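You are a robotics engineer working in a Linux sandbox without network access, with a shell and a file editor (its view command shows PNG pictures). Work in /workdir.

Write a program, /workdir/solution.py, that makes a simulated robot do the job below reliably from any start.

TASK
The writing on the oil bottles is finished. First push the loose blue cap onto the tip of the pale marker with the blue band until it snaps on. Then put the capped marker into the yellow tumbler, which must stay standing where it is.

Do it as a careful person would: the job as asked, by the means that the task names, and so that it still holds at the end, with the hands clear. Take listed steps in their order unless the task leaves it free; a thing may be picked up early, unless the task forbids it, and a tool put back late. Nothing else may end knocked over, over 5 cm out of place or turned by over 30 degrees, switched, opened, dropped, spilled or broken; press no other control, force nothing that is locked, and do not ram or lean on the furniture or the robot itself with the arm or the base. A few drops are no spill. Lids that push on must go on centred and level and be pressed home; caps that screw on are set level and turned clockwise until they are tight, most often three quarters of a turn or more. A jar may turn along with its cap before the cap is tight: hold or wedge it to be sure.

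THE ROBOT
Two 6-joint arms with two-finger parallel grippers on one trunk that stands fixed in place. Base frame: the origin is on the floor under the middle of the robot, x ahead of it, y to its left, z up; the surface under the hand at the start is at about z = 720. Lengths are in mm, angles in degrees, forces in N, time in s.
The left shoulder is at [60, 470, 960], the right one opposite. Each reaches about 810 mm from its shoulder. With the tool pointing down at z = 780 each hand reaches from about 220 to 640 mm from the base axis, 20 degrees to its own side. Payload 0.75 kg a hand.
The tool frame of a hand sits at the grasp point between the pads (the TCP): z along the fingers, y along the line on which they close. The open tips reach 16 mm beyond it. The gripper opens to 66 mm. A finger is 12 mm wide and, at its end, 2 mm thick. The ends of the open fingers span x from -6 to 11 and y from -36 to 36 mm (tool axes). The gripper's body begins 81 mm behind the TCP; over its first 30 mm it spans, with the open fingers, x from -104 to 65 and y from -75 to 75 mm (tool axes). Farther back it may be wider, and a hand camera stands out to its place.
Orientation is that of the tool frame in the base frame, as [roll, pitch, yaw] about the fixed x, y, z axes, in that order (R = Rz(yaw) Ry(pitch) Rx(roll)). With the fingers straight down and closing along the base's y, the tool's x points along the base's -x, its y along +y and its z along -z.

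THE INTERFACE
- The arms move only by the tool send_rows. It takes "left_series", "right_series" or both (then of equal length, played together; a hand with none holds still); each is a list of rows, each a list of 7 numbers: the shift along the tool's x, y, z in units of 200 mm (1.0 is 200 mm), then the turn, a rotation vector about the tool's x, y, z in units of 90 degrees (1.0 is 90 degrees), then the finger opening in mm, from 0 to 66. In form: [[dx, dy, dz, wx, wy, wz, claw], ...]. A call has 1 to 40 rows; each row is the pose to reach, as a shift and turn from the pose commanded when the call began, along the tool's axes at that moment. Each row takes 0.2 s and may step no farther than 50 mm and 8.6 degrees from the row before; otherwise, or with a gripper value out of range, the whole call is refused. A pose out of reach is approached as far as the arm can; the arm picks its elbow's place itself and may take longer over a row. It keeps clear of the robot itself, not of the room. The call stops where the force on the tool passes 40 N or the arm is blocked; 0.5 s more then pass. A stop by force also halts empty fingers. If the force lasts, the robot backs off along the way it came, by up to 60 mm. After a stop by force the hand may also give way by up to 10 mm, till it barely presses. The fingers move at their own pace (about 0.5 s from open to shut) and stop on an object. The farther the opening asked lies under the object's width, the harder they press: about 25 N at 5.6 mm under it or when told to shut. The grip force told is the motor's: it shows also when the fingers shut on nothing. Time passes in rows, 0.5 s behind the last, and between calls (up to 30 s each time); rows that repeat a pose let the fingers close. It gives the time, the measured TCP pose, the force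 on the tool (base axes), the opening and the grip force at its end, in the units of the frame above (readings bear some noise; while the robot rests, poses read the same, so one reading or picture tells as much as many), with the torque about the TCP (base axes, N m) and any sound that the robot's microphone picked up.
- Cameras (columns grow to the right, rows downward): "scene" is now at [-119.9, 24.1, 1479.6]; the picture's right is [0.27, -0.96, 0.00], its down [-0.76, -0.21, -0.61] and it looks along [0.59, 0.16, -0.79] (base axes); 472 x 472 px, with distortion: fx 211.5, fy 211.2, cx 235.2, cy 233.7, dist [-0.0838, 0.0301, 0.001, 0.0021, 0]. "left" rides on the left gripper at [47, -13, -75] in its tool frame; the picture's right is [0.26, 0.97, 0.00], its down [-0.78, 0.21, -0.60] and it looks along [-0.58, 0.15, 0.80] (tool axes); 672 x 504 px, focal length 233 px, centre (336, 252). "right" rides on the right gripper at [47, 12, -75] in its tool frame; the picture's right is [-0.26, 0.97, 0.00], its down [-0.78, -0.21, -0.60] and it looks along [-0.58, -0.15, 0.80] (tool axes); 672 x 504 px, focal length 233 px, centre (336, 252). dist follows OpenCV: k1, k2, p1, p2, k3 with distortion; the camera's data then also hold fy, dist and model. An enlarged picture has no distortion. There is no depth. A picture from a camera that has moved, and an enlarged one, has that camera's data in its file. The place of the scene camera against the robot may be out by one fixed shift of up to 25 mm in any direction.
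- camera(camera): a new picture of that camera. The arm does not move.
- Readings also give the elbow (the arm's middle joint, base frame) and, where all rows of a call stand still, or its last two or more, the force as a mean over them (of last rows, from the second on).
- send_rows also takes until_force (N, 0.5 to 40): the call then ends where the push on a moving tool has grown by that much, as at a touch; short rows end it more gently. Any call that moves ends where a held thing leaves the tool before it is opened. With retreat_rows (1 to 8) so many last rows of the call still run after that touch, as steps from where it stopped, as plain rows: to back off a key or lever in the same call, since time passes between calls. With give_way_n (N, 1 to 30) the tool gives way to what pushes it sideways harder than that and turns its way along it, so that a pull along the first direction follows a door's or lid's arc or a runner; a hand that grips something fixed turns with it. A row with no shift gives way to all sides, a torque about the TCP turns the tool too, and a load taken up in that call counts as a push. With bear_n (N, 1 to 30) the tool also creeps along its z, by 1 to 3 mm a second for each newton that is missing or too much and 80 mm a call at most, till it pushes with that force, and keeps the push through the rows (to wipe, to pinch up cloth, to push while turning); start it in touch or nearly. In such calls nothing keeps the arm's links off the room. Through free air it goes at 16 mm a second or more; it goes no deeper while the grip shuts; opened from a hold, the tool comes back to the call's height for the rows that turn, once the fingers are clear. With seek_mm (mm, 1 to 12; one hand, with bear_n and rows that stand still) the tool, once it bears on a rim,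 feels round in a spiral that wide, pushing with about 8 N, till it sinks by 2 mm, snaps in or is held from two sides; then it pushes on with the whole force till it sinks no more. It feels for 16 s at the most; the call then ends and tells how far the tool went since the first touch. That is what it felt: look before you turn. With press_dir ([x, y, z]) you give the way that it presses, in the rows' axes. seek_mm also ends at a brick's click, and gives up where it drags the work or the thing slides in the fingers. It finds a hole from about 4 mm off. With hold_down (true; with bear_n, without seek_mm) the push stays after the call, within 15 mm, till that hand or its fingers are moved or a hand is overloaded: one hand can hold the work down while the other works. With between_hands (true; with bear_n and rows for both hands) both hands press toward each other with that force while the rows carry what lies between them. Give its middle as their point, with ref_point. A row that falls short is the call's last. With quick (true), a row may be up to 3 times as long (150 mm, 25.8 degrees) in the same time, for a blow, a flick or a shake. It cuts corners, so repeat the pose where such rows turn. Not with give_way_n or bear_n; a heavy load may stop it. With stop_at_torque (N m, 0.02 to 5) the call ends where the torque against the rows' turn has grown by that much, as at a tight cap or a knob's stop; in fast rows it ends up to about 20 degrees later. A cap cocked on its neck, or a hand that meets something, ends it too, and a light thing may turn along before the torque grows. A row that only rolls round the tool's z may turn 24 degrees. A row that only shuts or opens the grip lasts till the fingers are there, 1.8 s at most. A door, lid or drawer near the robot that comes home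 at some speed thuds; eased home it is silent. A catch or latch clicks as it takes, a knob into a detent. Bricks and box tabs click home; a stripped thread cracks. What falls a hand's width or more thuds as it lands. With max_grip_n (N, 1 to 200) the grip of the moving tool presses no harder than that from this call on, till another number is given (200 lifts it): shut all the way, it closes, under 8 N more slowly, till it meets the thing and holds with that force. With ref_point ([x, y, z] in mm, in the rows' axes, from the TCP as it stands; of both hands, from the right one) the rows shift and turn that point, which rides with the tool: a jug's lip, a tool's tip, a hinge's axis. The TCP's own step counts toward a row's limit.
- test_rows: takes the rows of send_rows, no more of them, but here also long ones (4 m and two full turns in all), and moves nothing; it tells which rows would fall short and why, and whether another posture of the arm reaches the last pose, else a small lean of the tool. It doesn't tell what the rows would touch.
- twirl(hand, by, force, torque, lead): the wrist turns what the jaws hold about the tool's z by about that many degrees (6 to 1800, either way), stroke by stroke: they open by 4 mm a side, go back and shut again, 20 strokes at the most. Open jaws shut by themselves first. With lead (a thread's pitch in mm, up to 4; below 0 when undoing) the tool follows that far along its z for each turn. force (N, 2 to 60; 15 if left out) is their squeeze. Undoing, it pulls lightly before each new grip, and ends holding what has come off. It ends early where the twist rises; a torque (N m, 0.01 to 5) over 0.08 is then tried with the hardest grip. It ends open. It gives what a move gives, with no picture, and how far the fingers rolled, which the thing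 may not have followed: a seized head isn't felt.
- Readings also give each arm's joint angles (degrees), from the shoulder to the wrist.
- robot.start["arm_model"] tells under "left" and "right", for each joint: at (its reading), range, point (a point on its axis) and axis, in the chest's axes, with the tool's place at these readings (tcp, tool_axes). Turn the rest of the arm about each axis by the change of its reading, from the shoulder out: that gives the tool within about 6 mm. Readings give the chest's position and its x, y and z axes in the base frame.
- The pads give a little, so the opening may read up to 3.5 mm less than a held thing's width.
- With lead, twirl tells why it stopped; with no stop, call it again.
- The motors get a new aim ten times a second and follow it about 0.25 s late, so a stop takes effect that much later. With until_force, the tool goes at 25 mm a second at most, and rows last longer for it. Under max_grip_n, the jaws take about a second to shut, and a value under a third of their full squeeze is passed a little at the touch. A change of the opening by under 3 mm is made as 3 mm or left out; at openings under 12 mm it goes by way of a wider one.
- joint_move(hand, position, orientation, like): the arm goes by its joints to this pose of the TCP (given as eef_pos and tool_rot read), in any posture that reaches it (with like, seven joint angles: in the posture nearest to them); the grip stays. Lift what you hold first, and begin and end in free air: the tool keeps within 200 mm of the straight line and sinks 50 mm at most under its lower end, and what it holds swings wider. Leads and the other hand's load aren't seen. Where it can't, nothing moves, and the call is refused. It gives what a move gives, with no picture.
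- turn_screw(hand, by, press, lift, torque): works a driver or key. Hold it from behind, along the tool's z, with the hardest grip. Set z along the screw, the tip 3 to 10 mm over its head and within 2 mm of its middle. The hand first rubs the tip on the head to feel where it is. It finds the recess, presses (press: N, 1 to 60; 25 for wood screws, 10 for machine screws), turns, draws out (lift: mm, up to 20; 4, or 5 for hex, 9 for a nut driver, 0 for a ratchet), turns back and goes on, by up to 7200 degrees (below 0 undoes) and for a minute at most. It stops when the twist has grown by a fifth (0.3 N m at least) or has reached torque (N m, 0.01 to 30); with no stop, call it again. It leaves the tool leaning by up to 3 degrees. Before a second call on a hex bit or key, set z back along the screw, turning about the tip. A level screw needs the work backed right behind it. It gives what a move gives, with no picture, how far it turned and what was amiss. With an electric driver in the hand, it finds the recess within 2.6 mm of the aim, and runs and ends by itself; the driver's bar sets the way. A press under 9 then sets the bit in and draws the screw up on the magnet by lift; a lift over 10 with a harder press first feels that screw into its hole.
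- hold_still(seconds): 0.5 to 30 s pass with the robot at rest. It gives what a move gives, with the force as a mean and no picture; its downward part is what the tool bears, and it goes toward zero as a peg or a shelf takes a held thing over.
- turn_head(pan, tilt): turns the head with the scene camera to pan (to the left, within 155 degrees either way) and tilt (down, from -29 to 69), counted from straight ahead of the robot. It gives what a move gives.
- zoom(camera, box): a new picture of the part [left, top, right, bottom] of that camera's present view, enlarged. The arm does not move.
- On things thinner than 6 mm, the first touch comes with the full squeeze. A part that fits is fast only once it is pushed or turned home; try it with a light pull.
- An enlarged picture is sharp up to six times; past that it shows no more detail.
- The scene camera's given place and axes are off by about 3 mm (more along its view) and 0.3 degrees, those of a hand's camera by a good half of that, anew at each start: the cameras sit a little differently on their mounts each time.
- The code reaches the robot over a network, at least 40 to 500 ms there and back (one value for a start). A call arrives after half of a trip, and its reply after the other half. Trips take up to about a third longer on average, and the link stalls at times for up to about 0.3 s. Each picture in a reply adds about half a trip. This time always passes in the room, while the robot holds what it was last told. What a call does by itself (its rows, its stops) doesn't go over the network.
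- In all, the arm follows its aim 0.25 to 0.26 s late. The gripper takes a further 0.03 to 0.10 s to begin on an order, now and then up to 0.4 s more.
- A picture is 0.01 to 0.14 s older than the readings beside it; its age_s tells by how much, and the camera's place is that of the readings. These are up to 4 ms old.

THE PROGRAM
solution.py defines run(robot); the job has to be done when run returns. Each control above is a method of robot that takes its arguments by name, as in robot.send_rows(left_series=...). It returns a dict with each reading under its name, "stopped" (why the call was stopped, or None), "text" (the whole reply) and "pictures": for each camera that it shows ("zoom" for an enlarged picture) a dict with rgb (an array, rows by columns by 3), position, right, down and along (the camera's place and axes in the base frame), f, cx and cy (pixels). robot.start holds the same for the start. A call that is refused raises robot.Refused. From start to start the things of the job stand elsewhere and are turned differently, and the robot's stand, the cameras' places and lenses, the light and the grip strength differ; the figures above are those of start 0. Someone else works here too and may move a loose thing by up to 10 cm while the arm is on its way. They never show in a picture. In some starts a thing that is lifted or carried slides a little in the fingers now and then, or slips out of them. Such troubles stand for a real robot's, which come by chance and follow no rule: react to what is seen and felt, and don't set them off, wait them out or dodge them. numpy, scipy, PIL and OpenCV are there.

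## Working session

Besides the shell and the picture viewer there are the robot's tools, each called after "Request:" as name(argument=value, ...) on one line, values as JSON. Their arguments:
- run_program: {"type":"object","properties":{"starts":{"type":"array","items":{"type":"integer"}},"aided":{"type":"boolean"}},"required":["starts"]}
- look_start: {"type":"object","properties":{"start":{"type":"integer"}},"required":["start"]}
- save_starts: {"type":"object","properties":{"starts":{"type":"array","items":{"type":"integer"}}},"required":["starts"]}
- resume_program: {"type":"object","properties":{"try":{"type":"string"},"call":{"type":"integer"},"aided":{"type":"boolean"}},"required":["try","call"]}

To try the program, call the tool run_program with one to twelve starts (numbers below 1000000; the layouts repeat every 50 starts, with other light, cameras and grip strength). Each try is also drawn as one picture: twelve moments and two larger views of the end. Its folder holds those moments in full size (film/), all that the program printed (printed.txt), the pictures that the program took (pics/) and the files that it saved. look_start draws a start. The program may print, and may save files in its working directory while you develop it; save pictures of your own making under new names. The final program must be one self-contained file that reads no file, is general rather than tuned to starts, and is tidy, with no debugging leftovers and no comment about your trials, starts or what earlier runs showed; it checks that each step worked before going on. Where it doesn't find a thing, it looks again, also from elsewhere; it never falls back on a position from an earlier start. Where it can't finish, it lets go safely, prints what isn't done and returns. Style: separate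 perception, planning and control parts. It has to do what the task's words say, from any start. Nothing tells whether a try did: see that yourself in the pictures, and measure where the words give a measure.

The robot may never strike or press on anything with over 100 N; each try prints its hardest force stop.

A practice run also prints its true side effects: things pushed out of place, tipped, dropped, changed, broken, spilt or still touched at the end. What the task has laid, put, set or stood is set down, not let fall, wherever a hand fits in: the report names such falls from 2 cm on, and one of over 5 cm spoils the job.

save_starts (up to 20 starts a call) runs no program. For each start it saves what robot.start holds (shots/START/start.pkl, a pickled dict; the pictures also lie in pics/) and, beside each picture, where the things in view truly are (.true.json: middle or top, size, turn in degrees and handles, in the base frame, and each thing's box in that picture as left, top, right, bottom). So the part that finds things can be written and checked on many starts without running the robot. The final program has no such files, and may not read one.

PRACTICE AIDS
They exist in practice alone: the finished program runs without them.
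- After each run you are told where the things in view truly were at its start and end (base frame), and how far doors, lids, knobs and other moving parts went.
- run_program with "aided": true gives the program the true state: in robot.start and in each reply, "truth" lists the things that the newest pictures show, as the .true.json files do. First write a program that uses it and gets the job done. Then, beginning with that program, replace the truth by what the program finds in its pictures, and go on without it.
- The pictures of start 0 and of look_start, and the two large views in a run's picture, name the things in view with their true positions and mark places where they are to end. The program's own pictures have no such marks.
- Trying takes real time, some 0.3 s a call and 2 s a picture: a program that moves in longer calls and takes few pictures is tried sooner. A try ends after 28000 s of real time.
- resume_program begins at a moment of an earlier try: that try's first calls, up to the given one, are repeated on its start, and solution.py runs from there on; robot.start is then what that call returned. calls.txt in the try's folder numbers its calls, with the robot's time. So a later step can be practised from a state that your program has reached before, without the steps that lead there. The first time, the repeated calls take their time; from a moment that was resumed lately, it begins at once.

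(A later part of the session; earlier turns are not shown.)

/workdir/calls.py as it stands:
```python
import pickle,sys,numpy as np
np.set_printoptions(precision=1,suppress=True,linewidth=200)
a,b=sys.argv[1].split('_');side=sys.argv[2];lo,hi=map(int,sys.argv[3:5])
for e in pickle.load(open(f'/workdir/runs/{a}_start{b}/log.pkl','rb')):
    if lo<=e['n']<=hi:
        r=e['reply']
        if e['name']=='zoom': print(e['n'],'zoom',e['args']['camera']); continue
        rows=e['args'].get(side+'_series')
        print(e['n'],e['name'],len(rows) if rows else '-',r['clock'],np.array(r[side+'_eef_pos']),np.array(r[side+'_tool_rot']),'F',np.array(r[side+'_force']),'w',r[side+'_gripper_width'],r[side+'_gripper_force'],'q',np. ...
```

```bash
cd /workdir && for d in runs/*_start*; do if [ -f $d/debug.txt ]; then r=$(grep -E "^   F " $d/debug.txt | tail -1 | cut -c1-120); s=$(grep -c "snap" $d/debug.txt); [ -n "$r" ] && echo "$(basename $d) $r snaps:$s"; fi; done | sort -t_ -k2,2 -k1,1 | tail -120
```

```text
015_start0    F 15 [ 0.6 -0.8  1.3 -0.   0.1  0.1] [9.6, 6.9, 17.4] [-1.2, -0.4, 1.6] snaps:2
016_start0    F 18 [-1.1  3.1  2.8 -0.6 -0.1  0. ] [-6.2, -9.3, 14.4] [-0.5, -0.1, 2.5] snaps:2
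015_start1    F 21 [ 1.1 -2.7  1.   0.4  0.1  0.1] [4.9, 1.9, 20.3] [-0.2, -0.7, 1.1] snaps:2
018_start100    F 12 [ 1.  -1.8  1.9  0.3  0.3  0.1] [5.8, 3.4, 11.0] [-1.6, 4.1, 1.1] snaps:2
023_start101    F 24 [ 0.7 -2.3  1.6  0.4  0.3  0. ] [-5.5, -8.2, 20.7] snaps:2
023_start102    F 21 [ 0.2 -2.3  2.4  0.4  0.2 -0.1] [9.6, 8.1, 23.4] snaps:2
023_start103    F 24 [ 1.1 -2.8  4.8  0.6  0.5  0. ] [7.2, 6.6, 24.7] snaps:2
023_start104    F 18 [ 1.3 -2.5  2.3  0.1  0.3 -0.1] [2.6, 2.3, 16.6] snaps:2
027_start106    F 24 [ 0.9 -1.3  1.5 -0.   0.3  0. ] [4.0, 1.8, 24.3] snaps:2
023_start106    F 27 [ 1.4 -1.5  1.8  0.1  0.4  0.1] [9.8, 4.6, 29.7] snaps:2
023_start108    F 24 [ 0.6 -1.9  1.4  0.2  0.1  0.1] [2.5, 0.0, 24.0] snaps:2
027_start108    F 36 [ 1.1  4.3  2.8 -0.7  0.   0.2] [1.7, -1.1, 35.6] snaps:2
023_start109    F 15 [ 0.5 -1.8  1.9  0.1  0.1  0.1] [9.2, 6.8, 15.5] snaps:2
014_start11    F 21 [ 0.9 -1.3  1.1  0.1  0.1  0.2] [3.7, 0.3, 21.7] [-0.6, 0.6, -1.2] snaps:2
023_start111    F 21 [ 1.3 -1.2  1.2 -0.1  0.1  0.4] [2.8, -1.3, 20.1] snaps:2
027_start111    F 27 [ 0.6 -2.1  1.2  0.3 -0.1  0.3] [2.3, -1.6, 27.6] snaps:2
023_start113    F 15 [ 1.4 -2.2  1.6  0.2  0.2  0.2] [-3.8, -5.1, 10.3] snaps:2
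023_start117    F 24 [ 1.1 -1.2  1.6 -0.1  0.2  0.2] [12.7, 9.3, 27.5] snaps:2
023_start118    F 24 [ 1.  -2.4  1.2  0.1  0.1 -0.1] [4.7, 1.2, 24.9] snaps:2
023_start119    F 18 [ 2.5 -1.2  1.5  0.1  0.2 -0.2] [-4.6, -6.0, 13.5] snaps:2
014_start13    F 15 [ 0.5 -1.5  1.2  0.1  0.  -0. ] [10.4, 6.6, 15.6] [-0.4, 0.8, 1.4] snaps:2
027_start135    F 18 [ 1.2 -0.5  1.2 -0.1  0.3  0.1] [0.4, -1.4, 17.3] snaps:2
014_start14    F 24 [ 1.1 -3.4  2.3  0.6  0.2 -0.2] [5.1, 0.6, 23.9] [-1.9, -0.3, 1.3] snaps:2
015_start14    F 24 [ 1.5 -2.7  1.9  0.4  0.3 -0.2] [10.4, 7.1, 25.7] [-0.2, -2.5, -3.4] snaps:2
015_start15    F 24 [ 0.8 -1.7  1.7  0.4  0.1 -0.2] [2.9, 0.2, 20.8] [-0.4, 0.0, -0.7] snaps:2
014_start16    F 24 [ 0.6 -1.9  1.4  0.2  0.3  0.1] [9.2, 5.1, 27.4] [-1.4, -0.2, 1.2] snaps:2
018_start16    F 24 [ 0.8 -2.6  1.2  0.   0.2 -0.1] [3.3, 0.3, 25.5] [-0.4, 0.6, 2.0] snaps:2
015_start16    F 24 [ 1.5 -3.1  1.3  0.3  0.2  0. ] [7.9, 4.3, 26.6] [0.1, -0.2, 1.8] snaps:2
014_start17    F 15 [ 0.9 -1.4  2.8  0.2  0.1  0. ] [10.0, 13.1, 15.6] [0.2, -0.6, -1.4] snaps:2
014_start18    F 18 [ 0.4 -1.8  1.1  0.1  0.  -0. ] [-0.5, -2.5, 18.1] [-1.2, 1.3, -0.5] snaps:2
015_start18    F 18 [ 1.2 -2.   1.2  0.2  0.2 -0.1] [1.5, 1.1, 16.9] [-0.4, 2.0, 0.2] snaps:2
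014_start19    F 24 [ 2.3 -2.1  4.   0.4  0.4  0.1] [10.4, 7.6, 26.0] [-0.6, 0.8, -0.3] snaps:2
015_start2    F 15 [-0.1 -0.6  1.2  0.1  0.1 -0. ] [7.4, 4.7, 17.9] [0.0, 2.2, 1.7] snaps:2
027_start20    F 30 [ 3.  -2.4  2.6  0.6  0.4  0.2] [3.4, -0.9, 29.0] snaps:2
027_start29    F 18 [ 1.6 -0.6  1.9 -0.1  0.2 -0. ] [2.4, 0.0, 16.2] snaps:2
014_start3    F 21 [ 0.5 -2.1  1.4  0.3  0.1  0.1] [-1.0, -4.6, 18.7] [-1.1, 0.1, -0.8] snaps:2
015_start3    F 24 [ 1.  -2.6  2.6  0.3  0.1  0.2] [11.1, 9.5, 25.6] [-0.1, 0.5, 0.1] snaps:2
016_start3    F 24 [ 1.7 -2.8  3.1  0.5  0.3  0. ] [9.9, 9.0, 26.3] [-0.3, 0.7, 0.3] snaps:2
027_start31    F 27 [ 2.1 -2.1  2.8  0.3  0.5 -0. ] [12.1, 8.1, 31.6] snaps:2
027_start35    F 27 [ 0.6 -3.   3.2  0.5  0.1  0. ] [9.6, 13.3, 30.7] snaps:2
027_start39    F 15 [ 0.8 -2.5  1.3  0.2  0.2  0.2] [5.8, 5.7, 15.6] snaps:2
015_start4    F 15 [ 0.9 -2.   1.6  0.3  0.  -0. ] [-3.7, -4.0, 11.6] [-0.9, 0.0, 2.1] snaps:2
016_start4    F 21 [ 0.5 -2.9  2.8  0.4  0.2  0.2] [3.8, 1.2, 22.4] [-1.1, 0.5, 2.2] snaps:2
014_start5    F 18 [-0.   0.9  0.7  0.1 -0.2  0.2] [4.6, 6.1, 19.8] [-0.3, -0.5, 1.6] snaps:2
021_start50    F 15 [ 1.1 -1.6  1.2  0.1  0.1  0. ] [1.4, 1.3, 15.7] snaps:2
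020_start50    F 18 [ 2.5 -2.6  4.1  0.4  0.5  0.2] [2.1, 1.1, 15.3] snaps:2
017_start50    F 21 [ 0.7 -3.1  4.1  0.6  0.2  0.1] [3.9, 2.4, 21.1] [0.2, 0.1, 2.4] snaps:2
021_start51    F 21 [ 0.5 -0.1  1.3 -0.1  0.2  0.2] [4.1, 3.3, 22.1] snaps:2
017_start51    F 21 [ 1.1 -0.9  1.9  0.1  0.3  0. ] [6.1, 3.0, 21.6] [0.5, -0.2, 2.6] snaps:2
020_start51    F 24 [-0.1  2.2  2.7 -0.5 -0.2 -0.1] [5.2, 0.1, 23.7] snaps:2
017_start52    F 24 [ 0.5 -2.1  1.7  0.3  0.2 -0. ] [10.3, 6.3, 26.6] [-1.4, 1.3, 1.5] snaps:2
020_start52    F 24 [ 1.5 -0.7  1.9  0.1  0.1  0.2] [2.4, 0.6, 22.9] snaps:2
019_start52    F 24 [ 1.6 -3.1  4.1  0.6  0.3 -0. ] [0.8, -0.8, 22.3] [-0.9, 1.0, 0.1] snaps:2
021_start53    F 18 [ 0.1 -0.9  0.9 -0.   0.1  0.1] [10.5, 7.9, 20.3] snaps:2
027_start53    F 18 [ 0.3 -1.4  1.1  0.   0.1 -0.1] [9.7, 10.6, 20.6] snaps:2
019_start53    F 18 [ 0.6 -1.1  1.3 -0.1  0.1  0.4] [9.1, 6.0, 19.0] [-0.9, -0.9, 1.2] snaps:2
020_start53    F 21 [ 0.5 -1.8  1.   0.   0.2 -0.1] [7.8, 3.7, 22.2] snaps:2
017_start53    F 21 [ 0.6 -2.1  1.1  0.3  0.2  0.1] [0.5, -2.0, 21.7] [0.0, -2.9, 1.0] snaps:2
017_start54    F 12 [ 0.7 -1.3  1.3  0.2  0.2  0.1] [1.7, -0.3, 12.0] [-0.2, -0.6, 1.4] snaps:2
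019_start54    F 9 [ 0.1  0.9  1.  -0.1 -0.1 -0.3] [10.2, 10.1, 10.9] [0.1, 0.3, 1.9] snaps:2
017_start55    F 21 [ 0.5 -1.3  0.7  0.2  0.1  0. ] [10.9, 10.1, 18.9] [-1.3, -0.7, 5.4] snaps:2
021_start55    F 21 [ 1.  -1.3  1.2 -0.   0.1  0.1] [15.8, 10.5, 24.7] snaps:2
019_start55    F 21 [ 1.4 -1.6  0.8  0.1  0.2  0.1] [6.8, 1.9, 24.0] [-1.7, 0.5, 2.7] snaps:2
018_start55    F 24 [ 0.5  3.5  1.4 -0.6 -0.1  0.1] [1.0, -3.5, 21.2] [-2.3, 1.1, 1.4] snaps:2
020_start55    F 24 [ 1.4 -1.8  0.8  0.1  0.3  0.2] [7.0, 2.4, 26.1] snaps:2
022_start56    F 24 [ 1.1 -3.9  1.6  0.5  0.3  0.3] [6.4, 2.6, 25.4] snaps:2
018_start56    F 24 [ 1.5 -2.   2.   0.3  0.4  0. ] [10.8, 9.2, 26.6] [0.2, -0.2, 0.1] snaps:2
019_start57    F 21 [ 0.5 -0.4  1.5 -0.2  0.1  0.1] [6.0, 3.6, 24.9] [0.0, -0.9, 2.5] snaps:2
017_start57    F 21 [ 1.4 -1.4  2.  -0.   0.2  0.1] [8.6, 7.8, 24.8] [-0.8, 0.9, 3.4] snaps:2
020_start57    F 27 [ 1.8 -3.9  1.7  0.3  0.5  0.1] [-6.4, -9.1, 21.7] snaps:2
021_start57    F 27 [ 2.3 -3.4  2.2  0.4  0.4  0.2] [-3.1, -6.1, 25.3] snaps:2
017_start58    F 18 [ 1.1 -2.2  3.   0.3  0.2  0.1] [11.7, 10.6, 19.9] [-0.4, -0.7, 1.9] snaps:2
018_start58    F 21 [ 1.3 -1.5  3.7  0.2  0.3  0.2] [3.4, 3.8, 23.8] [-2.9, 1.6, 0.3] snaps:3
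020_start59    F 18 [ 0.1 -0.8  1.2 -0.1  0.1 -0.1] [4.6, 2.6, 20.5] snaps:2
019_start59    F 21 [-0.2  0.5  1.1  0.   0.   0.1] [5.4, 3.0, 23.4] [0.1, -1.0, 0.7] snaps:2
017_start59    F 21 [-0.4  1.6  1.3 -0.  -0.1 -0.1] [6.8, 5.4, 24.9] [-0.4, 1.5, 3.9] snaps:2
021_start59    F 21 [-1.3  2.   1.9 -0.1 -0.2  0.2] [6.1, 4.2, 19.5] snaps:2
014_start6    F 18 [ 1.1 -2.1  1.3  0.1  0.2  0.1] [4.1, 0.9, 16.8] [-0.2, 0.4, 2.0] snaps:2
017_start60    F 24 [ 0.8 -2.1  1.2  0.   0.2  0. ] [3.6, 1.6, 25.3] [-0.9, 0.6, 1.0] snaps:2
021_start60    F 24 [ 1.4 -1.8  1.1  0.1  0.1 -0.1] [-0.3, -2.2, 23.8] snaps:2
020_start60    F 27 [ 2.2 -1.6  0.9  0.2  0.4  0. ] [-1.4, -5.5, 26.8] snaps:2
019_start60    F 30 [ 1.2 -0.9  0.7 -0.2  0.2 -0.1] [2.7, 2.3, 29.4] [0.2, -1.3, -1.0] snaps:3
027_start61    F 21 [ 0.7 -1.6  1.2  0.2  0.  -0. ] [6.2, 1.7, 19.9] snaps:2
019_start61    F 21 [ 0.7 -1.9  1.4  0.   0.2 -0. ] [13.2, 8.4, 25.6] [-0.1, 0.7, 0.8] snaps:4
022_start61    F 21 [ 1.1 -2.   1.3  0.1  0.3  0.2] [3.1, 0.3, 20.9] snaps:2
017_start61    F 24 [ 1.4 -1.8  1.5  0.1  0.2 -0.1] [2.7, -0.7, 23.4] [-1.8, 0.4, 0.6] snaps:2
020_start62    F 15 [ 0.7 -1.2  0.8 -0.1  0.2 -0.2] [7.8, 4.5, 15.0] snaps:2
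021_start62    F 15 [ 0.7 -1.4  1.1  0.2  0.2  0.2] [-3.9, -5.4, 12.7] snaps:2
018_start62    F 18 [ 1.4 -1.1  1.6  0.2  0.2  0. ] [5.9, 2.9, 19.1] [-1.0, 1.9, 2.8] snaps:2
018_start63    F 21 [ 1.1 -1.7  1.6  0.2  0.2  0.2] [4.3, 1.0, 19.4] [-0.7, -0.4, 1.3] snaps:2
019_start63    F 21 [-0.9  1.   1.5 -0.1 -0.3  0.1] [7.0, 3.2, 21.5] [-0.8, -0.6, 1.2] snaps:2
018_start64    F 21 [ 0.7 -2.7  1.5  0.2  0.1 -0. ] [8.4, 7.2, 24.4] [1.2, -0.9, 0.8] snaps:2
020_start64    F 24 [ 0.8 -2.6  1.3  0.3  0.1 -0. ] [4.6, 1.6, 26.5] snaps:2
021_start64    F 24 [ 0.9 -2.6  1.3  0.3  0.2 -0. ] [5.2, 3.2, 26.6] snaps:2
021_start65    F 21 [-0.2  2.6  1.1 -0.3 -0.2  0. ] [-1.2, -0.5, 20.4] snaps:2
018_start65    F 24 [ 0.7 -2.5  2.1  0.4  0.3 -0.1] [5.9, 4.7, 26.0] [-1.1, 1.3, 1.9] snaps:2
021_start66    F 21 [ 0.   3.2  1.6 -0.3 -0.1  0.1] [5.0, 0.1, 20.8] snaps:2
018_start66    F 24 [ 1.6 -2.1  0.9 -0.   0.3  0.1] [0.9, -2.9, 23.7] [-0.8, -0.1, -0.2] snaps:2
021_start67    F 12 [-0.1  0.9  1.3  0.  -0.2  0.1] [9.9, 8.7, 15.3] snaps:2
018_start67    F 15 [ 0.3 -1.4  1.3  0.1  0.1  0. ] [6.8, 4.2, 17.1] [1.6, -1.3, 2.3] snaps:2
018_start68    F 15 [ 0.8 -1.3  0.8  0.1  0.1  0.1] [0.4, -1.6, 12.7] [-0.7, 0.3, -1.4] snaps:2
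015_start69    F 18 [ 0.8 -1.6  2.8  0.2  0.2  0.2] [11.4, 8.3, 20.2] [-0.1, 0.6, -0.2] snaps:2
015_start8    F 21 [ 0.7 -1.1  1.6 -0.   0.1  0. ] [11.6, 11.0, 23.9] [-1.2, 0.0, 0.9] snaps:2
014_start8    F 21 [ 1.5  2.5  2.7 -0.5  0.2 -0.1] [10.9, 10.8, 22.4] [-0.9, 1.7, 0.2] snaps:2
016_start8    F 24 [ 1.6 -2.   1.4  0.2  0.3  0.1] [11.6, 8.8, 25.8] [-1.0, -0.1, -0.2] snaps:2
027_start85    F 12 [ 0.4 -0.2  1.3 -0.  -0.   0.1] [3.5, 1.2, 11.3] snaps:2
015_start9    F 21 [ 0.5 -2.7  3.3  0.4  0.2  0.1] [-0.2, -1.9, 19.9] [-0.4, 0.8, 1.1] snaps:2
```

```bash
cd /workdir && ls runs/027_start108/film; python - <<'EOF'
from PIL import Image
d='runs/027_start108/'
ims=[Image.open(d+f) for f in ('fit_028_watch.jpg','fit_029_watch.jpg')]
a=Image.open(d+'fit_031_find_grip.jpg');b=Image.open(d+'fit_024_find_grip.jpg')
W=max(i.width for i in ims)
s=Image.new('RGB',(W,504*3))
for k,i in enumerate(ims): s.paste(i,(0,504*k))
s.paste(b,(0,1008));s.paste(a,(b.width,1008))
s.save('tmp/a.png')
EOF
python calls.py 027_start108 right 88 110 | cut -c1-220
```

```text
00_0s.png
01_20s.png
02_37s.png
03_53s.png
04_75s.png
05_102s.png
06_117s.png
07_149s.png
08_182s.png
09_219s.png
10_262s.png
11_308s.pngTraceback (most recent call last):
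  File "/workdir/calls.py", line 4, in <module>
    for e in pickle.load(open(f'/workdir/runs/{a}_start{b}/log.pkl','rb')):
                         ~~~~^^^^^^^^^^^^^^^^^^^^^^^^^^^^^^^^^^^^^^^^^^^^
FileNotFoundError: [Errno 2] No such file or directory: '/workdir/runs/027_startstart108/log.pkl'
```

View /workdir/tmp/a.png

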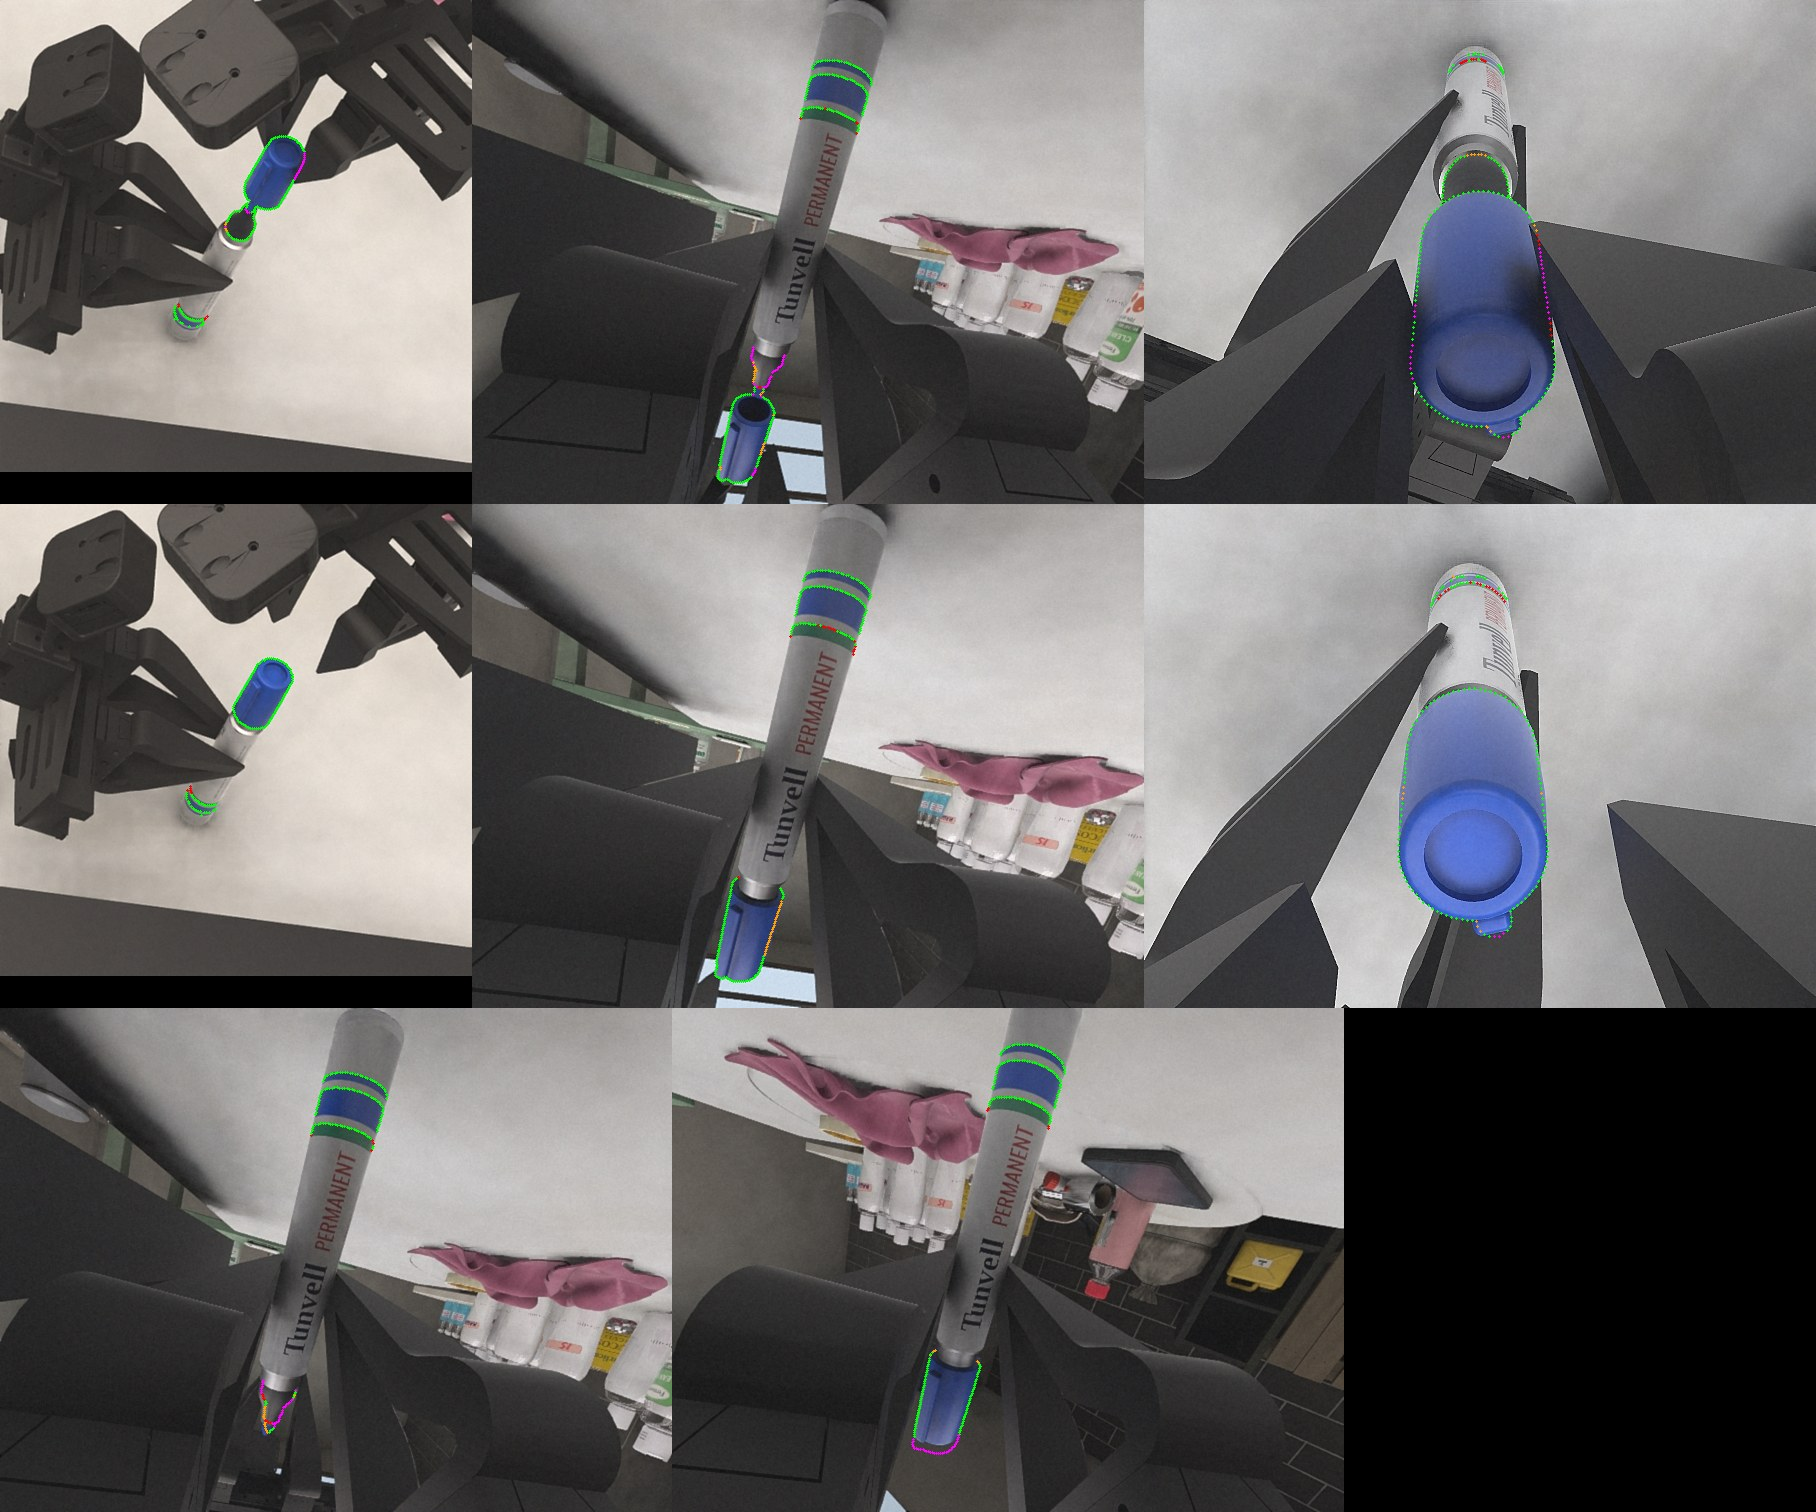

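```bash
cd /workdir && sed -n 1,310p src/b_perception.py
```

```text
# ======================================================================================
# Perception
# ======================================================================================

class Unknown:
    """A pose to be fitted: a guess, and how far it may be out in its own axes."""

    def __init__(self, guess, shift=0.0, tilt=0.0):
        self.guess, self.step = guess, np.zeros(6)
        self.spread = np.r_[np.broadcast_to(shift, 3), np.broadcast_to(tilt, 3)].astype(float)
        self.unknowns = [self]

    @property
    def pose(self):
        return self.guess @ twist(self.step)


class Offsets:
    """What an arm's readings are out by, to be fitted: six joint angles and a shift against the scene camera."""

    def __init__(self, mean, covariance):
        self.mean, self.root = mean, np.linalg.cholesky(covariance)
        self.step, self.spread, self.doubt = np.zeros(9), np.ones(9), np.eye(9)

    @property
    def values(self):
        return self.mean + self.root @ self.step

    @property
    def covariance(self):
        return self.root @ self.doubt @ self.root.T


class ToolPose:
    """The true pose of a tool at some joint readings, while the arm's offsets are being fitted."""

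    def __init__(self, arm, q, offsets):
        self.arm, self.q, self.offsets, self.unknowns = arm, q, offsets, [offsets]

    @property
    def pose(self):
        return self.arm.true_pose(self.q, self.offsets.values)


class Chain:
    """A product of fixed poses and of poses that are being fitted."""

    def __init__(self, *links):
        self.links = links

    @property
    def pose(self):
        result = np.eye(4)
        for link in self.links:
            result = result @ (link if isinstance(link, np.ndarray) else link.pose)
        return result

    @property
    def unknowns(self):
        return [u for link in self.links for u in getattr(link, "unknowns", [])]


def resting(shape, place, shift, swing):
    """A thing that may slide and swing on the table."""
    spot = pose(position=on_axis(place, shape.middle))
    swing = 0 if is_upright(place) else swing
    return Chain(Unknown(spot, (shift, shift, 0.3), (0.3, 0.3, swing)), inverse(spot) @ place,
                 Unknown(np.eye(4), 0, (0, 0, 10 * shape.has_clip)))


def gripped(shape, grip, shift, tilt):
    """A thing that may slide and swivel between the pads, in the tool frame."""
    pads = pose(position=8 * Z)
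    return Chain(Unknown(pads, (shift, min(shift, 1.5), shift), (min(tilt, 3), tilt, min(tilt, 3))),
                 inverse(pads) @ grip, Unknown(np.eye(4), 0, (0, 0, 10 * shape.has_clip)))


def camera_pose(picture):
    axes = np.column_stack([picture["right"], picture["down"], picture["along"]])
    return pose(Rotation.from_matrix(axes).as_matrix(), picture["position"])


def white_of(rgb):
    """The colour of the white table: that of the bright, nearly grey pixels."""
    pixels = rgb.reshape(-1, 3).astype(float)
    grey = pixels[np.ptp(pixels, axis=1) < 0.25 * pixels.max(axis=1)]
    light = grey.sum(axis=1)
    return np.median(grey[light >= np.percentile(light, 92)], axis=0)


def sample(image, pixels, order=1):
    return ndimage.map_coordinates(image, [pixels[..., 1] - 0.5, pixels[..., 0] - 0.5],
                                   order=order, mode="nearest")


class View:
    """A picture without distortion, its camera, and maps of how strongly it shows each colour."""

    def __init__(self, picture, white, camera):
        self.camera, self.pose = camera, camera.pose
        self.f, self.centre = picture["f"], np.array([picture["cx"], picture["cy"]], float)
        self.rgb = picture["rgb"]
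        self.size = np.array(self.rgb.shape[1::-1])
        smooth = cv2.GaussianBlur(self.rgb.astype(np.float32), (0, 0), 0.7) / white.astype(np.float32)
        shade = float(np.clip(np.percentile(smooth.min(axis=2), 90), 0.6, 1.0))
        r, g, b = cv2.split(smooth / shade)
        self.light, self.tint = (r + g + b) / 3, np.ptp([r, g, b], axis=0)
        self.strength = {"blue": np.maximum(b - np.maximum(r, g), 0),
                         "green": np.maximum(g - np.maximum(r, b), 0) * 2,
                         "yellow": np.maximum(np.minimum(r, g) - b, 0)}
        self.mask = {colour: s > 0.04 + 0.14 * self.light for colour, s in self.strength.items()}
        self.strength["dark"] = np.maximum(0.7 - self.light, 0)
        self.mask["dark"] = (self.light < 0.42) & ~self.mask["blue"]

    def project(self, points, eye=None):
        local = apply(inverse(self.pose if eye is None else eye), points)
        return self.centre + self.f * local[..., :2] / np.maximum(local[..., 2:], 1.0)

    def at_height(self, pixel, z):
        ray = self.pose[:3, :3] @ np.r_[(np.asarray(pixel) - self.centre) / self.f, 1]
        return self.pose[:3, 3] + ray * (z - self.pose[2, 3]) / min(ray[2], -1e-3)

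    def scale(self, point):
        """Pixels per mm at a point."""
        return self.f / max((point - self.pose[:3, 3]) @ self.pose[:3, 2], 20.0)

    def inside(self, pixels, margin=0):
        return np.all((pixels >= margin) & (pixels <= self.size - margin), axis=-1)

    def blobs(self, colour, height):
        """Where the patches of a colour lie at a height, and their areas in square mm; largest first."""
        _, _, stats, centres = cv2.connectedComponentsWithStats(self.mask[colour].astype(np.uint8))
        spots = [self.at_height(centre + 0.5, height) for centre in centres[1:]]
        areas = [n / self.scale(spot) ** 2 for n, spot in zip(stats[1:, cv2.CC_STAT_AREA], spots)]
        return sorted(zip(spots, areas), key=lambda blob: -blob[1])


CIRCLE = np.array([heading(a) for a in np.arange(0, 360, 7.5)])


def paint(view, things):
    """Draw the parts of (shape, pose) things from far to near.

    Gives the picture of part numbers and, for each part, its thing's number, its colour and the
    corners of its outline in the thing's frame and in the picture.
    """
    order = []
    for number, (shape, place) in enumerate(things):
        eye = apply(inverse(place), view.pose[:3, 3])
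        for part in shape.parts:
            beside = max(part.rings[0][0] - eye[2], eye[2] - part.rings[-1][0])
            order.append((np.linalg.norm(eye - shape.middle * Z), beside, number, part))
    canvas, drawn = np.full(view.size[::-1], -1, np.int32), []
    for _, _, number, part in sorted(order, key=lambda entry: entry[:2], reverse=True):
        local = np.vstack([r * CIRCLE + [part.offset, 0, s] for s, r in part.rings])
        pixels = view.project(apply(things[number][1], local))
        if np.abs(pixels).max() < 2e4:
            hull = cv2.convexHull(pixels.astype(np.float32), returnPoints=False).ravel()
            cv2.fillConvexPoly(canvas, np.round((pixels[hull] - 0.5) * 16).astype(np.int32),
                               len(drawn), shift=4)
            drawn.append((number, part.colour, local[hull], pixels[hull]))
    return canvas, drawn


def best_shift(view, shape, place, reach):
    """The shift in pixels, of up to `reach` mm, that best lays a thing's colours on the picture's.

    Also gives how well they then match, up to 1.
    """
    canvas, drawn = paint(view, [(shape, place)])
    colours = np.array([colour for _, colour, _, _ in drawn] + ["none"])
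    rows, columns = np.nonzero(canvas >= 0)
    if len(rows) < 12:
        return np.zeros(2), 0.0
    scale = view.scale(on_axis(place, shape.middle))
    rim, far = int(max(2, 2 * scale)), int(np.clip(reach * scale, 2, 250))
    top, left = max(rows.min() - rim, 0), max(columns.min() - rim, 0)
    patch = canvas[top:rows.max() + rim + 1, left:columns.max() + rim + 1]
    score, total = np.zeros((2 * far + 1,) * 2), 1e-6
    for colour in sorted(set(colours) - {"pale", "green", "none"}):
        body = (colours == colour)[patch].astype(np.float32)
        if body.sum() < 3:
            continue
        around = cv2.dilate(body, np.ones((2 * rim + 1,) * 2)) - body
        seen = np.pad(view.mask[colour], far)[top:top + len(patch) + 2 * far,
                                              left:left + patch.shape[1] + 2 * far]
        weight = 0.5 if colour == "dark" else 1.0
        score += weight * cv2.matchTemplate(seen.astype(np.float32),
                                            body / body.sum() - around / max(around.sum(), 1), cv2.TM_CCORR)
        total += weight
    distance = np.hypot(*(np.indices(score.shape) - far)) / far
    row, column = np.unravel_index(np.argmax(score * (1 - 0.1 * distance ** 2)), score.shape)
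    return np.array([column, row], float) - far, float(score[row, column] / total)


@dataclass
class Edge:
    """Points on the visible outline of a coloured part, and how far outward the picture shows them."""
    thing: int
    colour: str
    local: np.ndarray
    pixels: np.ndarray
    normals: np.ndarray
    scale: float
    offsets: np.ndarray = None
    found: np.ndarray = None
    hidden: np.ndarray = None


def outline(view, things):
    canvas, drawn = paint(view, things)
    colours = np.array([colour for _, colour, _, _ in drawn] + ["none"])
    edges = []
    for index, (number, colour, local, hull) in enumerate(drawn):
        if colour == "pale":
            continue
        place = things[number][1]
        scale = view.scale(apply(place, local.mean(axis=0)))
        closed, closed_local = np.vstack([hull, hull[:1]]), np.vstack([local, local[:1]])
        run = np.r_[0, np.cumsum(np.linalg.norm(np.diff(closed, axis=0), axis=1))]
        at = np.arange(0, run[-1], max(2.0, 0.7 * scale, run[-1] / 200))
        side = np.minimum(np.searchsorted(run, at, side="right") - 1, len(hull) - 1)
        points = np.column_stack([np.interp(at, run, column) for column in closed_local.T])
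        pixels = view.project(apply(place, points))
        forward = closed[side + 1] - closed[side]
        normals = forward[:, ::-1] * [1, -1] / np.maximum(np.linalg.norm(forward, axis=1), 1e-6)[:, None]
        inner, outer = (sample(canvas, pixels + k * normals, order=0) for k in (-1.2, 1.8))
        keep = view.inside(pixels, 3) & (inner == index) & (outer < index) & (colours[outer] != colour)
        if keep.any():
            edges.append(Edge(number, colour, points[keep], pixels[keep], normals[keep], scale))
    return edges


def match_edge(view, edge, reach):
    """Look up to `reach` mm across the outline for the step from the part's colour to another.

    A step to something dark inside the outline is no evidence, since a finger may cover the part there.
    """
    width = max(1.5, 0.35 * edge.scale)
    limit = max(reach * edge.scale, 2.5)
    offsets = np.linspace(-limit, limit, 2 * int(min(2 * limit, 60)) + 1)
    points = edge.pixels[:, None] + offsets[None, :, None] * edge.normals[:, None]
    across = width * edge.normals[:, None]
    inner, outer = (sample(view.strength[edge.colour], points + k * across) for k in (-1, 1))
    step = np.where(view.inside(points, 2) & (outer < 0.6 * inner), inner - outer, 0)
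    best = np.argmax(step * (1 - 0.5 * (offsets / limit) ** 2), axis=1)
    height = step[np.arange(len(best)), best]
    near = np.abs(offsets[None] - offsets[best][:, None]) <= 1.5 * width
    weights = np.maximum(step - 0.6 * height[:, None], 0) * near + 1e-9
    edge.offsets = (weights * offsets).sum(axis=1) / weights.sum(axis=1)
    beyond = edge.pixels + (edge.offsets + 1.5 * width)[:, None] * edge.normals
    uncovered = (sample(view.light, beyond) > 0.36) | (edge.offsets > -0.5 - 0.2 * edge.scale)
    edge.found = (height > (0.04 if edge.colour == "blue" else 0.07)) & uncovered
    edge.hidden = ~edge.found & (sample(view.light, edge.pixels + 1.5 * across[:, 0]) < 0.42)


def rough_match(view, number, shape, place, reach):
    """The place of a whole thing in a picture, as an Edge of one point taken in two directions."""
    shift, score = best_shift(view, shape, place, reach)
    middle = on_axis(place, shape.middle)
    normals = np.tile(np.eye(2), (10, 1))
    return Edge(number, "none", np.tile(shape.middle * Z, (20, 1)), np.tile(view.project(middle), (20, 1)),
                normals, 5 * view.scale(middle), normals @ shift, np.full(20, score > 0.3))


@dataclass
class Quality:
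    """For each view and thing: the outline points that agree with the picture, and those that don't."""
    agree: np.ndarray
    differ: np.ndarray

    def share(self, thing, view=slice(None)):
        agree = self.agree[view, thing].sum()
        return agree / max(agree + self.differ[view, thing].sum(), 1)

    def good(self, thing, view=slice(None)):
        return self.agree[view, thing].sum() >= 20 and self.share(thing, view) > 0.45

    def bad(self, thing, view=slice(None)):
        """Whether the thing is plainly not there, rather than hidden."""
        return self.differ[view, thing].sum() >= 30 and self.share(thing, view) < 0.3


class Fit:
    """Adjusts all unknown poses till the outlines of (shape, Chain) things lie on the edges in some views."""

    def __init__(self, views, things):
        self.views, self.things = views, things
        chains = [view.camera for view in views] + [chain for _, chain in things]
        self.unknowns = list({id(u): u for chain in chains for u in chain.unknowns}.values())
        self.free = [(u, k) for u in self.unknowns for k in np.nonzero(u.spread)[0]]
        self.doubt = np.eye(len(self.free))

    @property
    def state(self):
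        """The free numbers, each in units of its spread, and their covariance."""
        return np.array([u.step[k] / u.spread[k] for u, k in self.free]), self.doubt

    def set_state(self, numbers, doubt):
        self.doubt = doubt
        for (u, k), number in zip(self.free, numbers):
            u.step[k] = number * u.spread[k]
        for u in self.unknowns:
            own = [column for column, (owner, _) in enumerate(self.free) if owner is u]
            u.doubt = doubt[np.ix_(own, own)]
        self.placed()

    def placed(self):
```

```bash
cd /workdir && sed -n 311,606p src/b_perception.py
```

```text
        for view in self.views:
            view.pose = view.camera.pose
        return [(shape, chain.pose) for shape, chain in self.things]

    def match_wholes(self, reach):
        now = self.placed()
        return [[rough_match(view, number, *thing, reach) for number, thing in enumerate(now)] for view in self.views]

    def match_edges(self, reach):
        now = self.placed()
        found = [outline(view, now) for view in self.views]
        for view, edges in zip(self.views, found):
            for edge in edges:
                match_edge(view, edge, reach)
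        return found

    def misses(self, found):
        now, out = self.placed(), [np.zeros(0)]
        for view, edges in zip(self.views, found):
            for e in edges:
                moved = view.project(apply(now[e.thing][1], e.local)) - e.pixels
                out.append((((moved * e.normals).sum(axis=1) - e.offsets) / (0.5 + 0.1 * e.scale))[e.found])
        return np.concatenate(out)

    def adjust(self, found, softness):
        """One step of least squares, in which misses well beyond `softness` count for little."""
        now = self.misses(found)
        slopes = np.zeros((len(now), len(self.free)))
        for column, (u, k) in enumerate(self.free):
            u.step[k] += 0.01
            slopes[:, column] = (self.misses(found) - now) / 0.01 * u.spread[k]
            u.step[k] -= 0.01
        before, change = self.state[0], np.zeros(len(self.free))
        for soft in softness * np.array([4, 2, 1.2, 1.2, 1.2]):
            weighted = slopes.T * 0.1 / (1 + ((now + slopes @ change) / soft) ** 2) ** 2
            doubt = np.linalg.inv(weighted @ slopes + np.eye(len(self.free)))
            change = -doubt @ (weighted @ now + before)
        self.set_state(before + change, doubt)

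    def settle(self, searches, reaches):
        for reach in searches:
            self.adjust(self.match_wholes(reach), reach / 3)
        for reach in reaches:
            self.adjust(self.match_edges(reach), reach)
        quality = Quality(*np.zeros((2, len(self.views), len(self.things))))
        for row, edges in enumerate(self.match_edges(1.5)):
            for e in edges:
                close = e.found & (np.abs(e.offsets) < 0.8 + 0.3 * e.scale)
                quality.agree[row, e.thing] += close.sum()
                quality.differ[row, e.thing] += np.sum(~close & ~e.hidden)
        return quality


def fit(views, things, search=0, reaches=(5, 4, 3, 2, 1.2, 0.8)):
    """Fit things to views, and tell how well they agree.

    With `search`, each thing is first looked for as a whole, that many mm around; but if that doesn't
    end well and a fit from the guess itself ends better, the latter counts.
    """
    problem = Fit(views, things)
    guess = problem.state
    quality = problem.settle((search, search / 2) if search else (), reaches)
    if search and min(quality.share(number) for number in range(len(things))) < 0.8:
        searched = problem.state
        problem.set_state(*guess)
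        nearby = problem.settle((), reaches)
        if nearby.agree.sum() > 1.05 * quality.agree.sum():
            return nearby
        problem.set_state(*searched)
    return quality


def turned_to_clip(views, shape, place):
    """The pose, spun about its axis so that the cap's clip covers the most blue and the least else."""
    if not shape.has_clip:
        return place

    def cover(candidate):
        total = 0.0
        for view in views:
            canvas, drawn = paint(view, [(shape, candidate)])
            blue = np.array([colour == "blue" for _, colour, _, _ in drawn] + [False])[canvas]
            seen = view.mask["blue"][blue]
            total += (seen.sum() - np.sum(~seen & ~view.mask["dark"][blue])) / view.scale(place[:3, 3]) ** 2
        return total

    return max((place @ spun(a) for a in sorted(range(-180, 180, 15), key=abs)), key=cover)


END_FOR_END = along(CAP_LENGTH) @ pose(turn(X, 180))


def cap_is_reversed(views, place):
    """Whether the pictures show the cap's ends the other way round: its mouth is a dark hole, its top is blue."""
    votes = 0.0
    for view in views:
        eye = apply(inverse(place), view.pose[:3, 3])
        mouth = eye[2] > CAP.middle
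        face = CAP_LENGTH * mouth * Z
        facing = unit(eye - face)[2] * (1 if mouth else -1)
        inner, rim = (sample(view.strength["blue"], view.project(apply(place, face + r * CIRCLE))) for r in (3, 7.7))
        if facing > 0.67 and np.percentile(rim, 15) > 0.05:     # seen aslant, the hole's wall looks blue too
            hole = np.median(inner) < 0.57 * np.median(rim)
            votes += view.scale(place[:3, 3]) * (1 if hole != mouth else -1)
    return votes > 0


def centred(grip):
    """A thing's pose in the tool frame, after the closing pads have brought its axis into their middle."""
    return pose(aligned(grip, grip[:3, 2] * [1, 0, 1])[:3, :3], grip[:3, 3] * [1, 0, 1])


def find_grip(view, shape, tool, before):
    """How a thing lies in the fingers, where it may have slid and swivelled since `before`.

    Gives how much of its outline is seen there, 0 if it isn't found, and its pose in the tool frame.
    """
    pads = pose(position=8 * Z)
    changes = sorted(itertools.product((0, -12, 12, -25, 25, -40, 40, -60, 60), (0, -7, 7, -15, 15)),
                     key=lambda change: abs(change[0]) / 2 + abs(change[1]))
    guesses = [pads @ pose(turn(Y, swivel)) @ inverse(pads) @ before @ along(slide) for swivel, slide in changes]

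    def likely():
        yield guesses[0]
        yield from sorted(guesses[1:], key=lambda guess: -best_shift(view, shape, tool @ guess, 4)[1])[:4]

    most, best = 0.0, before
    for guess in likely():
        chain = gripped(shape, guess, 4, 8)
        quality = fit([view], [(shape, Chain(tool, chain))], search=8)
        support = quality.agree.sum() * quality.share(0)
        if quality.good(0) and support > most:
            most, best = support, chain.pose
            if quality.share(0) > 0.62:
                break
    return most, best


def resting_guesses(shape, view, pixel):
    """The poses in which a thing may rest on the table with its patch of colour at a pixel."""
    if shape is TUMBLER:
        return [standing(shape, view.at_height(pixel, TABLE_Z + 0.55 * TUMBLER_HEIGHT))]
    patch, step = (CAP.middle, 15) if shape is CAP else (BLUE_BAND, 4)
    spot = view.at_height(pixel, TABLE_Z + shape.radius)
    return ([standing(shape, view.at_height(pixel, TABLE_Z + shape.end - patch))]
            + [lying(shape, spot - (patch - shape.middle) * heading(a), a) for a in range(0, 360, step)])


class Camera:
    """One of the robot's cameras, for enlarged pictures."""

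    def __init__(self, robot, name):
        self.robot, self.name = robot, name
        self.whole = robot.start["pictures"][name]
        self.white = white_of(self.whole["rgb"])
        self.size = np.array(self.whole["rgb"].shape[1::-1], float)

    def pixels(self, eye, spheres, margin):
        """The corners of squares round some spheres, with `margin` mm to spare, in the whole picture."""
        p, local = self.whole, apply(inverse(eye), spheres[:, :3])
        depth, half = np.maximum(local[:, 2:], 30.0), spheres[:, 3:] + margin
        flat = np.clip(np.vstack([(local[:, :2] + k * half) / depth for k in (-1, 1)]), -1.5, 1.5)
        lens = np.array([[p["f"], 0, p["cx"]], [0, p.get("fy", p["f"]), p["cy"]], [0, 0, 1]], float)
        return cv2.projectPoints(np.c_[flat, np.ones(len(flat))], np.zeros(3), np.zeros(3), lens,
                                 np.asarray(p.get("dist", np.zeros(5)), float))[0][:, 0]

    def takes_in(self, eye, spheres):
        pixels = self.pixels(eye, spheres, 0)
        return np.all((0 < pixels) & (pixels < self.size), axis=1).mean() > 0.6

    def picture(self, eye, spheres, margin):
        """A picture of the part of the view that holds some spheres."""
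        pixels = np.clip(self.pixels(eye, spheres, margin), 0, self.size)
        low, high = pixels.min(axis=0), pixels.max(axis=0)
        half = self.size / 2 * np.clip(np.max((high - low) / self.size), 1 / 6, 0.96)
        middle = np.clip((low + high) / 2, half, self.size - half)
        box = [int(v) for v in np.r_[middle - half, middle + half]]
        return self.robot.zoom(camera=self.name, box=box)["pictures"]["zoom"]


def corners(xs, ys, height):
    """The corners of a box on the table, as spheres."""
    return np.array([(x, y, TABLE_Z + z, 0) for x in xs for y in ys for z in (0, height)])


WORK_AREA = np.array([[130.0, -450.0], [680.0, 440.0]])
OVER_WORK_AREA = corners(*WORK_AREA.T, 150)
SECTIONS = [corners((x, x + 275), (y, y + 300), 30) for x in (130, 405) for y in (-150, -450, 150)]
PATCH = {TUMBLER: ("yellow", 80, 2000, 20000),      # colour, height, least and greatest area
         CAP: ("blue", 14, 100, 1400),
         **dict.fromkeys(MARKER_SHAPES, ("blue", 12, 20, 330))}


def resting_fits(view, shape, pixel):
    """The ways in which a thing with its patch of colour at a pixel fits a picture: (score, shape, pose)."""
    guesses = sorted(resting_guesses(shape, view, pixel), key=lambda guess: -best_shift(view, shape, guess, 5)[1])[:3]
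    if shape is CAP:
        guesses += [guess @ END_FOR_END for guess in guesses]
    for guess in guesses:
        chain = resting(shape, guess, 10, 8)
        fit([view], [(shape, chain)], search=12, reaches=(4, 3, 2))
        chain = resting(shape, turned_to_clip([view], shape, chain.pose), 5, 5)
        share = fit([view], [(shape, chain)], reaches=(2, 1.2, 0.8)).share(0)
        match = best_shift(view, shape, chain.pose, 1)[1]
        if share > 0.5 and match > 0.45 and not (shape is CAP and cap_is_reversed([view], chain.pose)):
            yield share + match, shape, chain.pose


def search_table(look, wide, shapes):
    """Find one of some shapes with the same patch of colour on the table: (shape, pose) or None."""
    colour, height, least, most = PATCH[shapes[0]]
    spots = [spot for spot, area in wide.blobs(colour, TABLE_Z + height)
             if least < area < most and np.all((WORK_AREA[0] < spot[:2]) & (spot[:2] < WORK_AREA[1]))]
    found = []
    for spot in spots[:8]:
        view = look(np.array([np.r_[spot, 0]]), shapes[0].end - shapes[0].start)
        near = min(view.blobs(colour, TABLE_Z + height) or [(spot, 0)],
                   key=lambda blob: np.linalg.norm(blob[0] - spot) + 50 * (blob[1] < least))[0]
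        found += [way for shape in shapes for way in resting_fits(view, shape, view.project(near))]
        if any(score > 1.4 for score, _, _ in found):
            break
    return max(found, key=lambda way: way[0])[1:] if found else None


def blue_in_tumbler(view, tumbler):
    """The area, in square mm, of blue that is seen through the tumbler's mouth."""
    middle = on_axis(tumbler, TUMBLER_HEIGHT)
    mouth = np.zeros(view.size[::-1], np.uint8)
    cv2.fillConvexPoly(mouth, view.project(middle + TUMBLER_RIM * CIRCLE).astype(np.int32), 1)
    return np.sum(view.mask["blue"] & (mouth > 0)) / view.scale(middle) ** 2


class Table:
    """What rests where on the table, as the scene camera sees it."""

    def __init__(self, robot):
        self.camera = Camera(robot, "scene")
        self.height = Unknown(np.eye(4))        # by how much the camera is higher than it is said to be
        self.eye = camera_pose(self.camera.whole)
        self.places = {}

    def look(self, spheres, margin):
        picture = self.camera.picture(self.height.pose @ self.eye, spheres, margin)
        return View(picture, self.camera.white, Chain(self.height, camera_pose(picture)))

    def search(self, kinds, looker):
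        """Look over the table for kinds of things, each a tuple of shapes, with the scene's or a hand's camera.

        The scene camera is far off, so it goes on section by section for what it misses in the whole.
        """
        for area in [OVER_WORK_AREA] + SECTIONS * (looker is self):
            wide = looker.look(area, 10)
            found = [search_table(looker.look, wide, shapes) for shapes in kinds]
            self.places.update(filter(None, found))
            kinds = [shapes for shapes, result in zip(kinds, found) if not result]
            if not kinds:
                return True
        return False

    def confirm(self, shape):
        """Look at a thing again, where it was and else all over; tells whether it is seen.

        It is struck off if it is plainly gone rather than hidden.
        """
        place = self.places[shape]
        chain = resting(shape, place, 10, 5)
        quality = fit([self.look(thing_spheres(shape, place), 20)], [(shape, chain)], search=10)
        if quality.good(0):
            self.places[shape] = chain.pose
            return True
        if quality.bad(0):
            del self.places[shape]
        return self.search([(shape,)], self)

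    def gauge(self):
        """Find the camera's height from the things' sizes."""
        views = [self.look(thing_spheres(shape, place), 25) for shape, place in self.places.items()]
        things = [(shape, resting(shape, place, 20, 3)) for shape, place in self.places.items()]
        self.height.spread[2] = 15
        quality = fit(views, things, reaches=(3, 3, 2, 2, 1.2, 1.2, 0.8))
        self.height.spread[2] = 0
        if all(quality.good(n) for n in range(len(things))):
            self.places = {shape: chain.pose for shape, chain in things}
        else:
            self.height.step[2] = 0

    def bare_spots(self):
        """Points on and about the line from the marker to the cap where the table is seen to be bare."""
        view = self.look(OVER_WORK_AREA, 10)
        ends = [on_axis(place, shape.middle)[:2] for shape, place in self.places.items() if shape is not TUMBLER]
        line = np.linspace(ends[0], ends[-1], 5)
        spots = [spot + [x, 0] for spot in line for x in (-45, 45, 90, 135)]
        disc = np.vstack([radius * CIRCLE for radius in (15, 30, 45)])
        pixels = view.project(np.c_[spots, np.full(len(spots), TABLE_Z)][:, None] + disc)
        bare = (sample(view.light, pixels) > 0.5) & (sample(view.tint, pixels) < 0.15)
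        return list(line) + [spot for spot, share in zip(spots, bare.mean(axis=1)) if share > 0.75]
```

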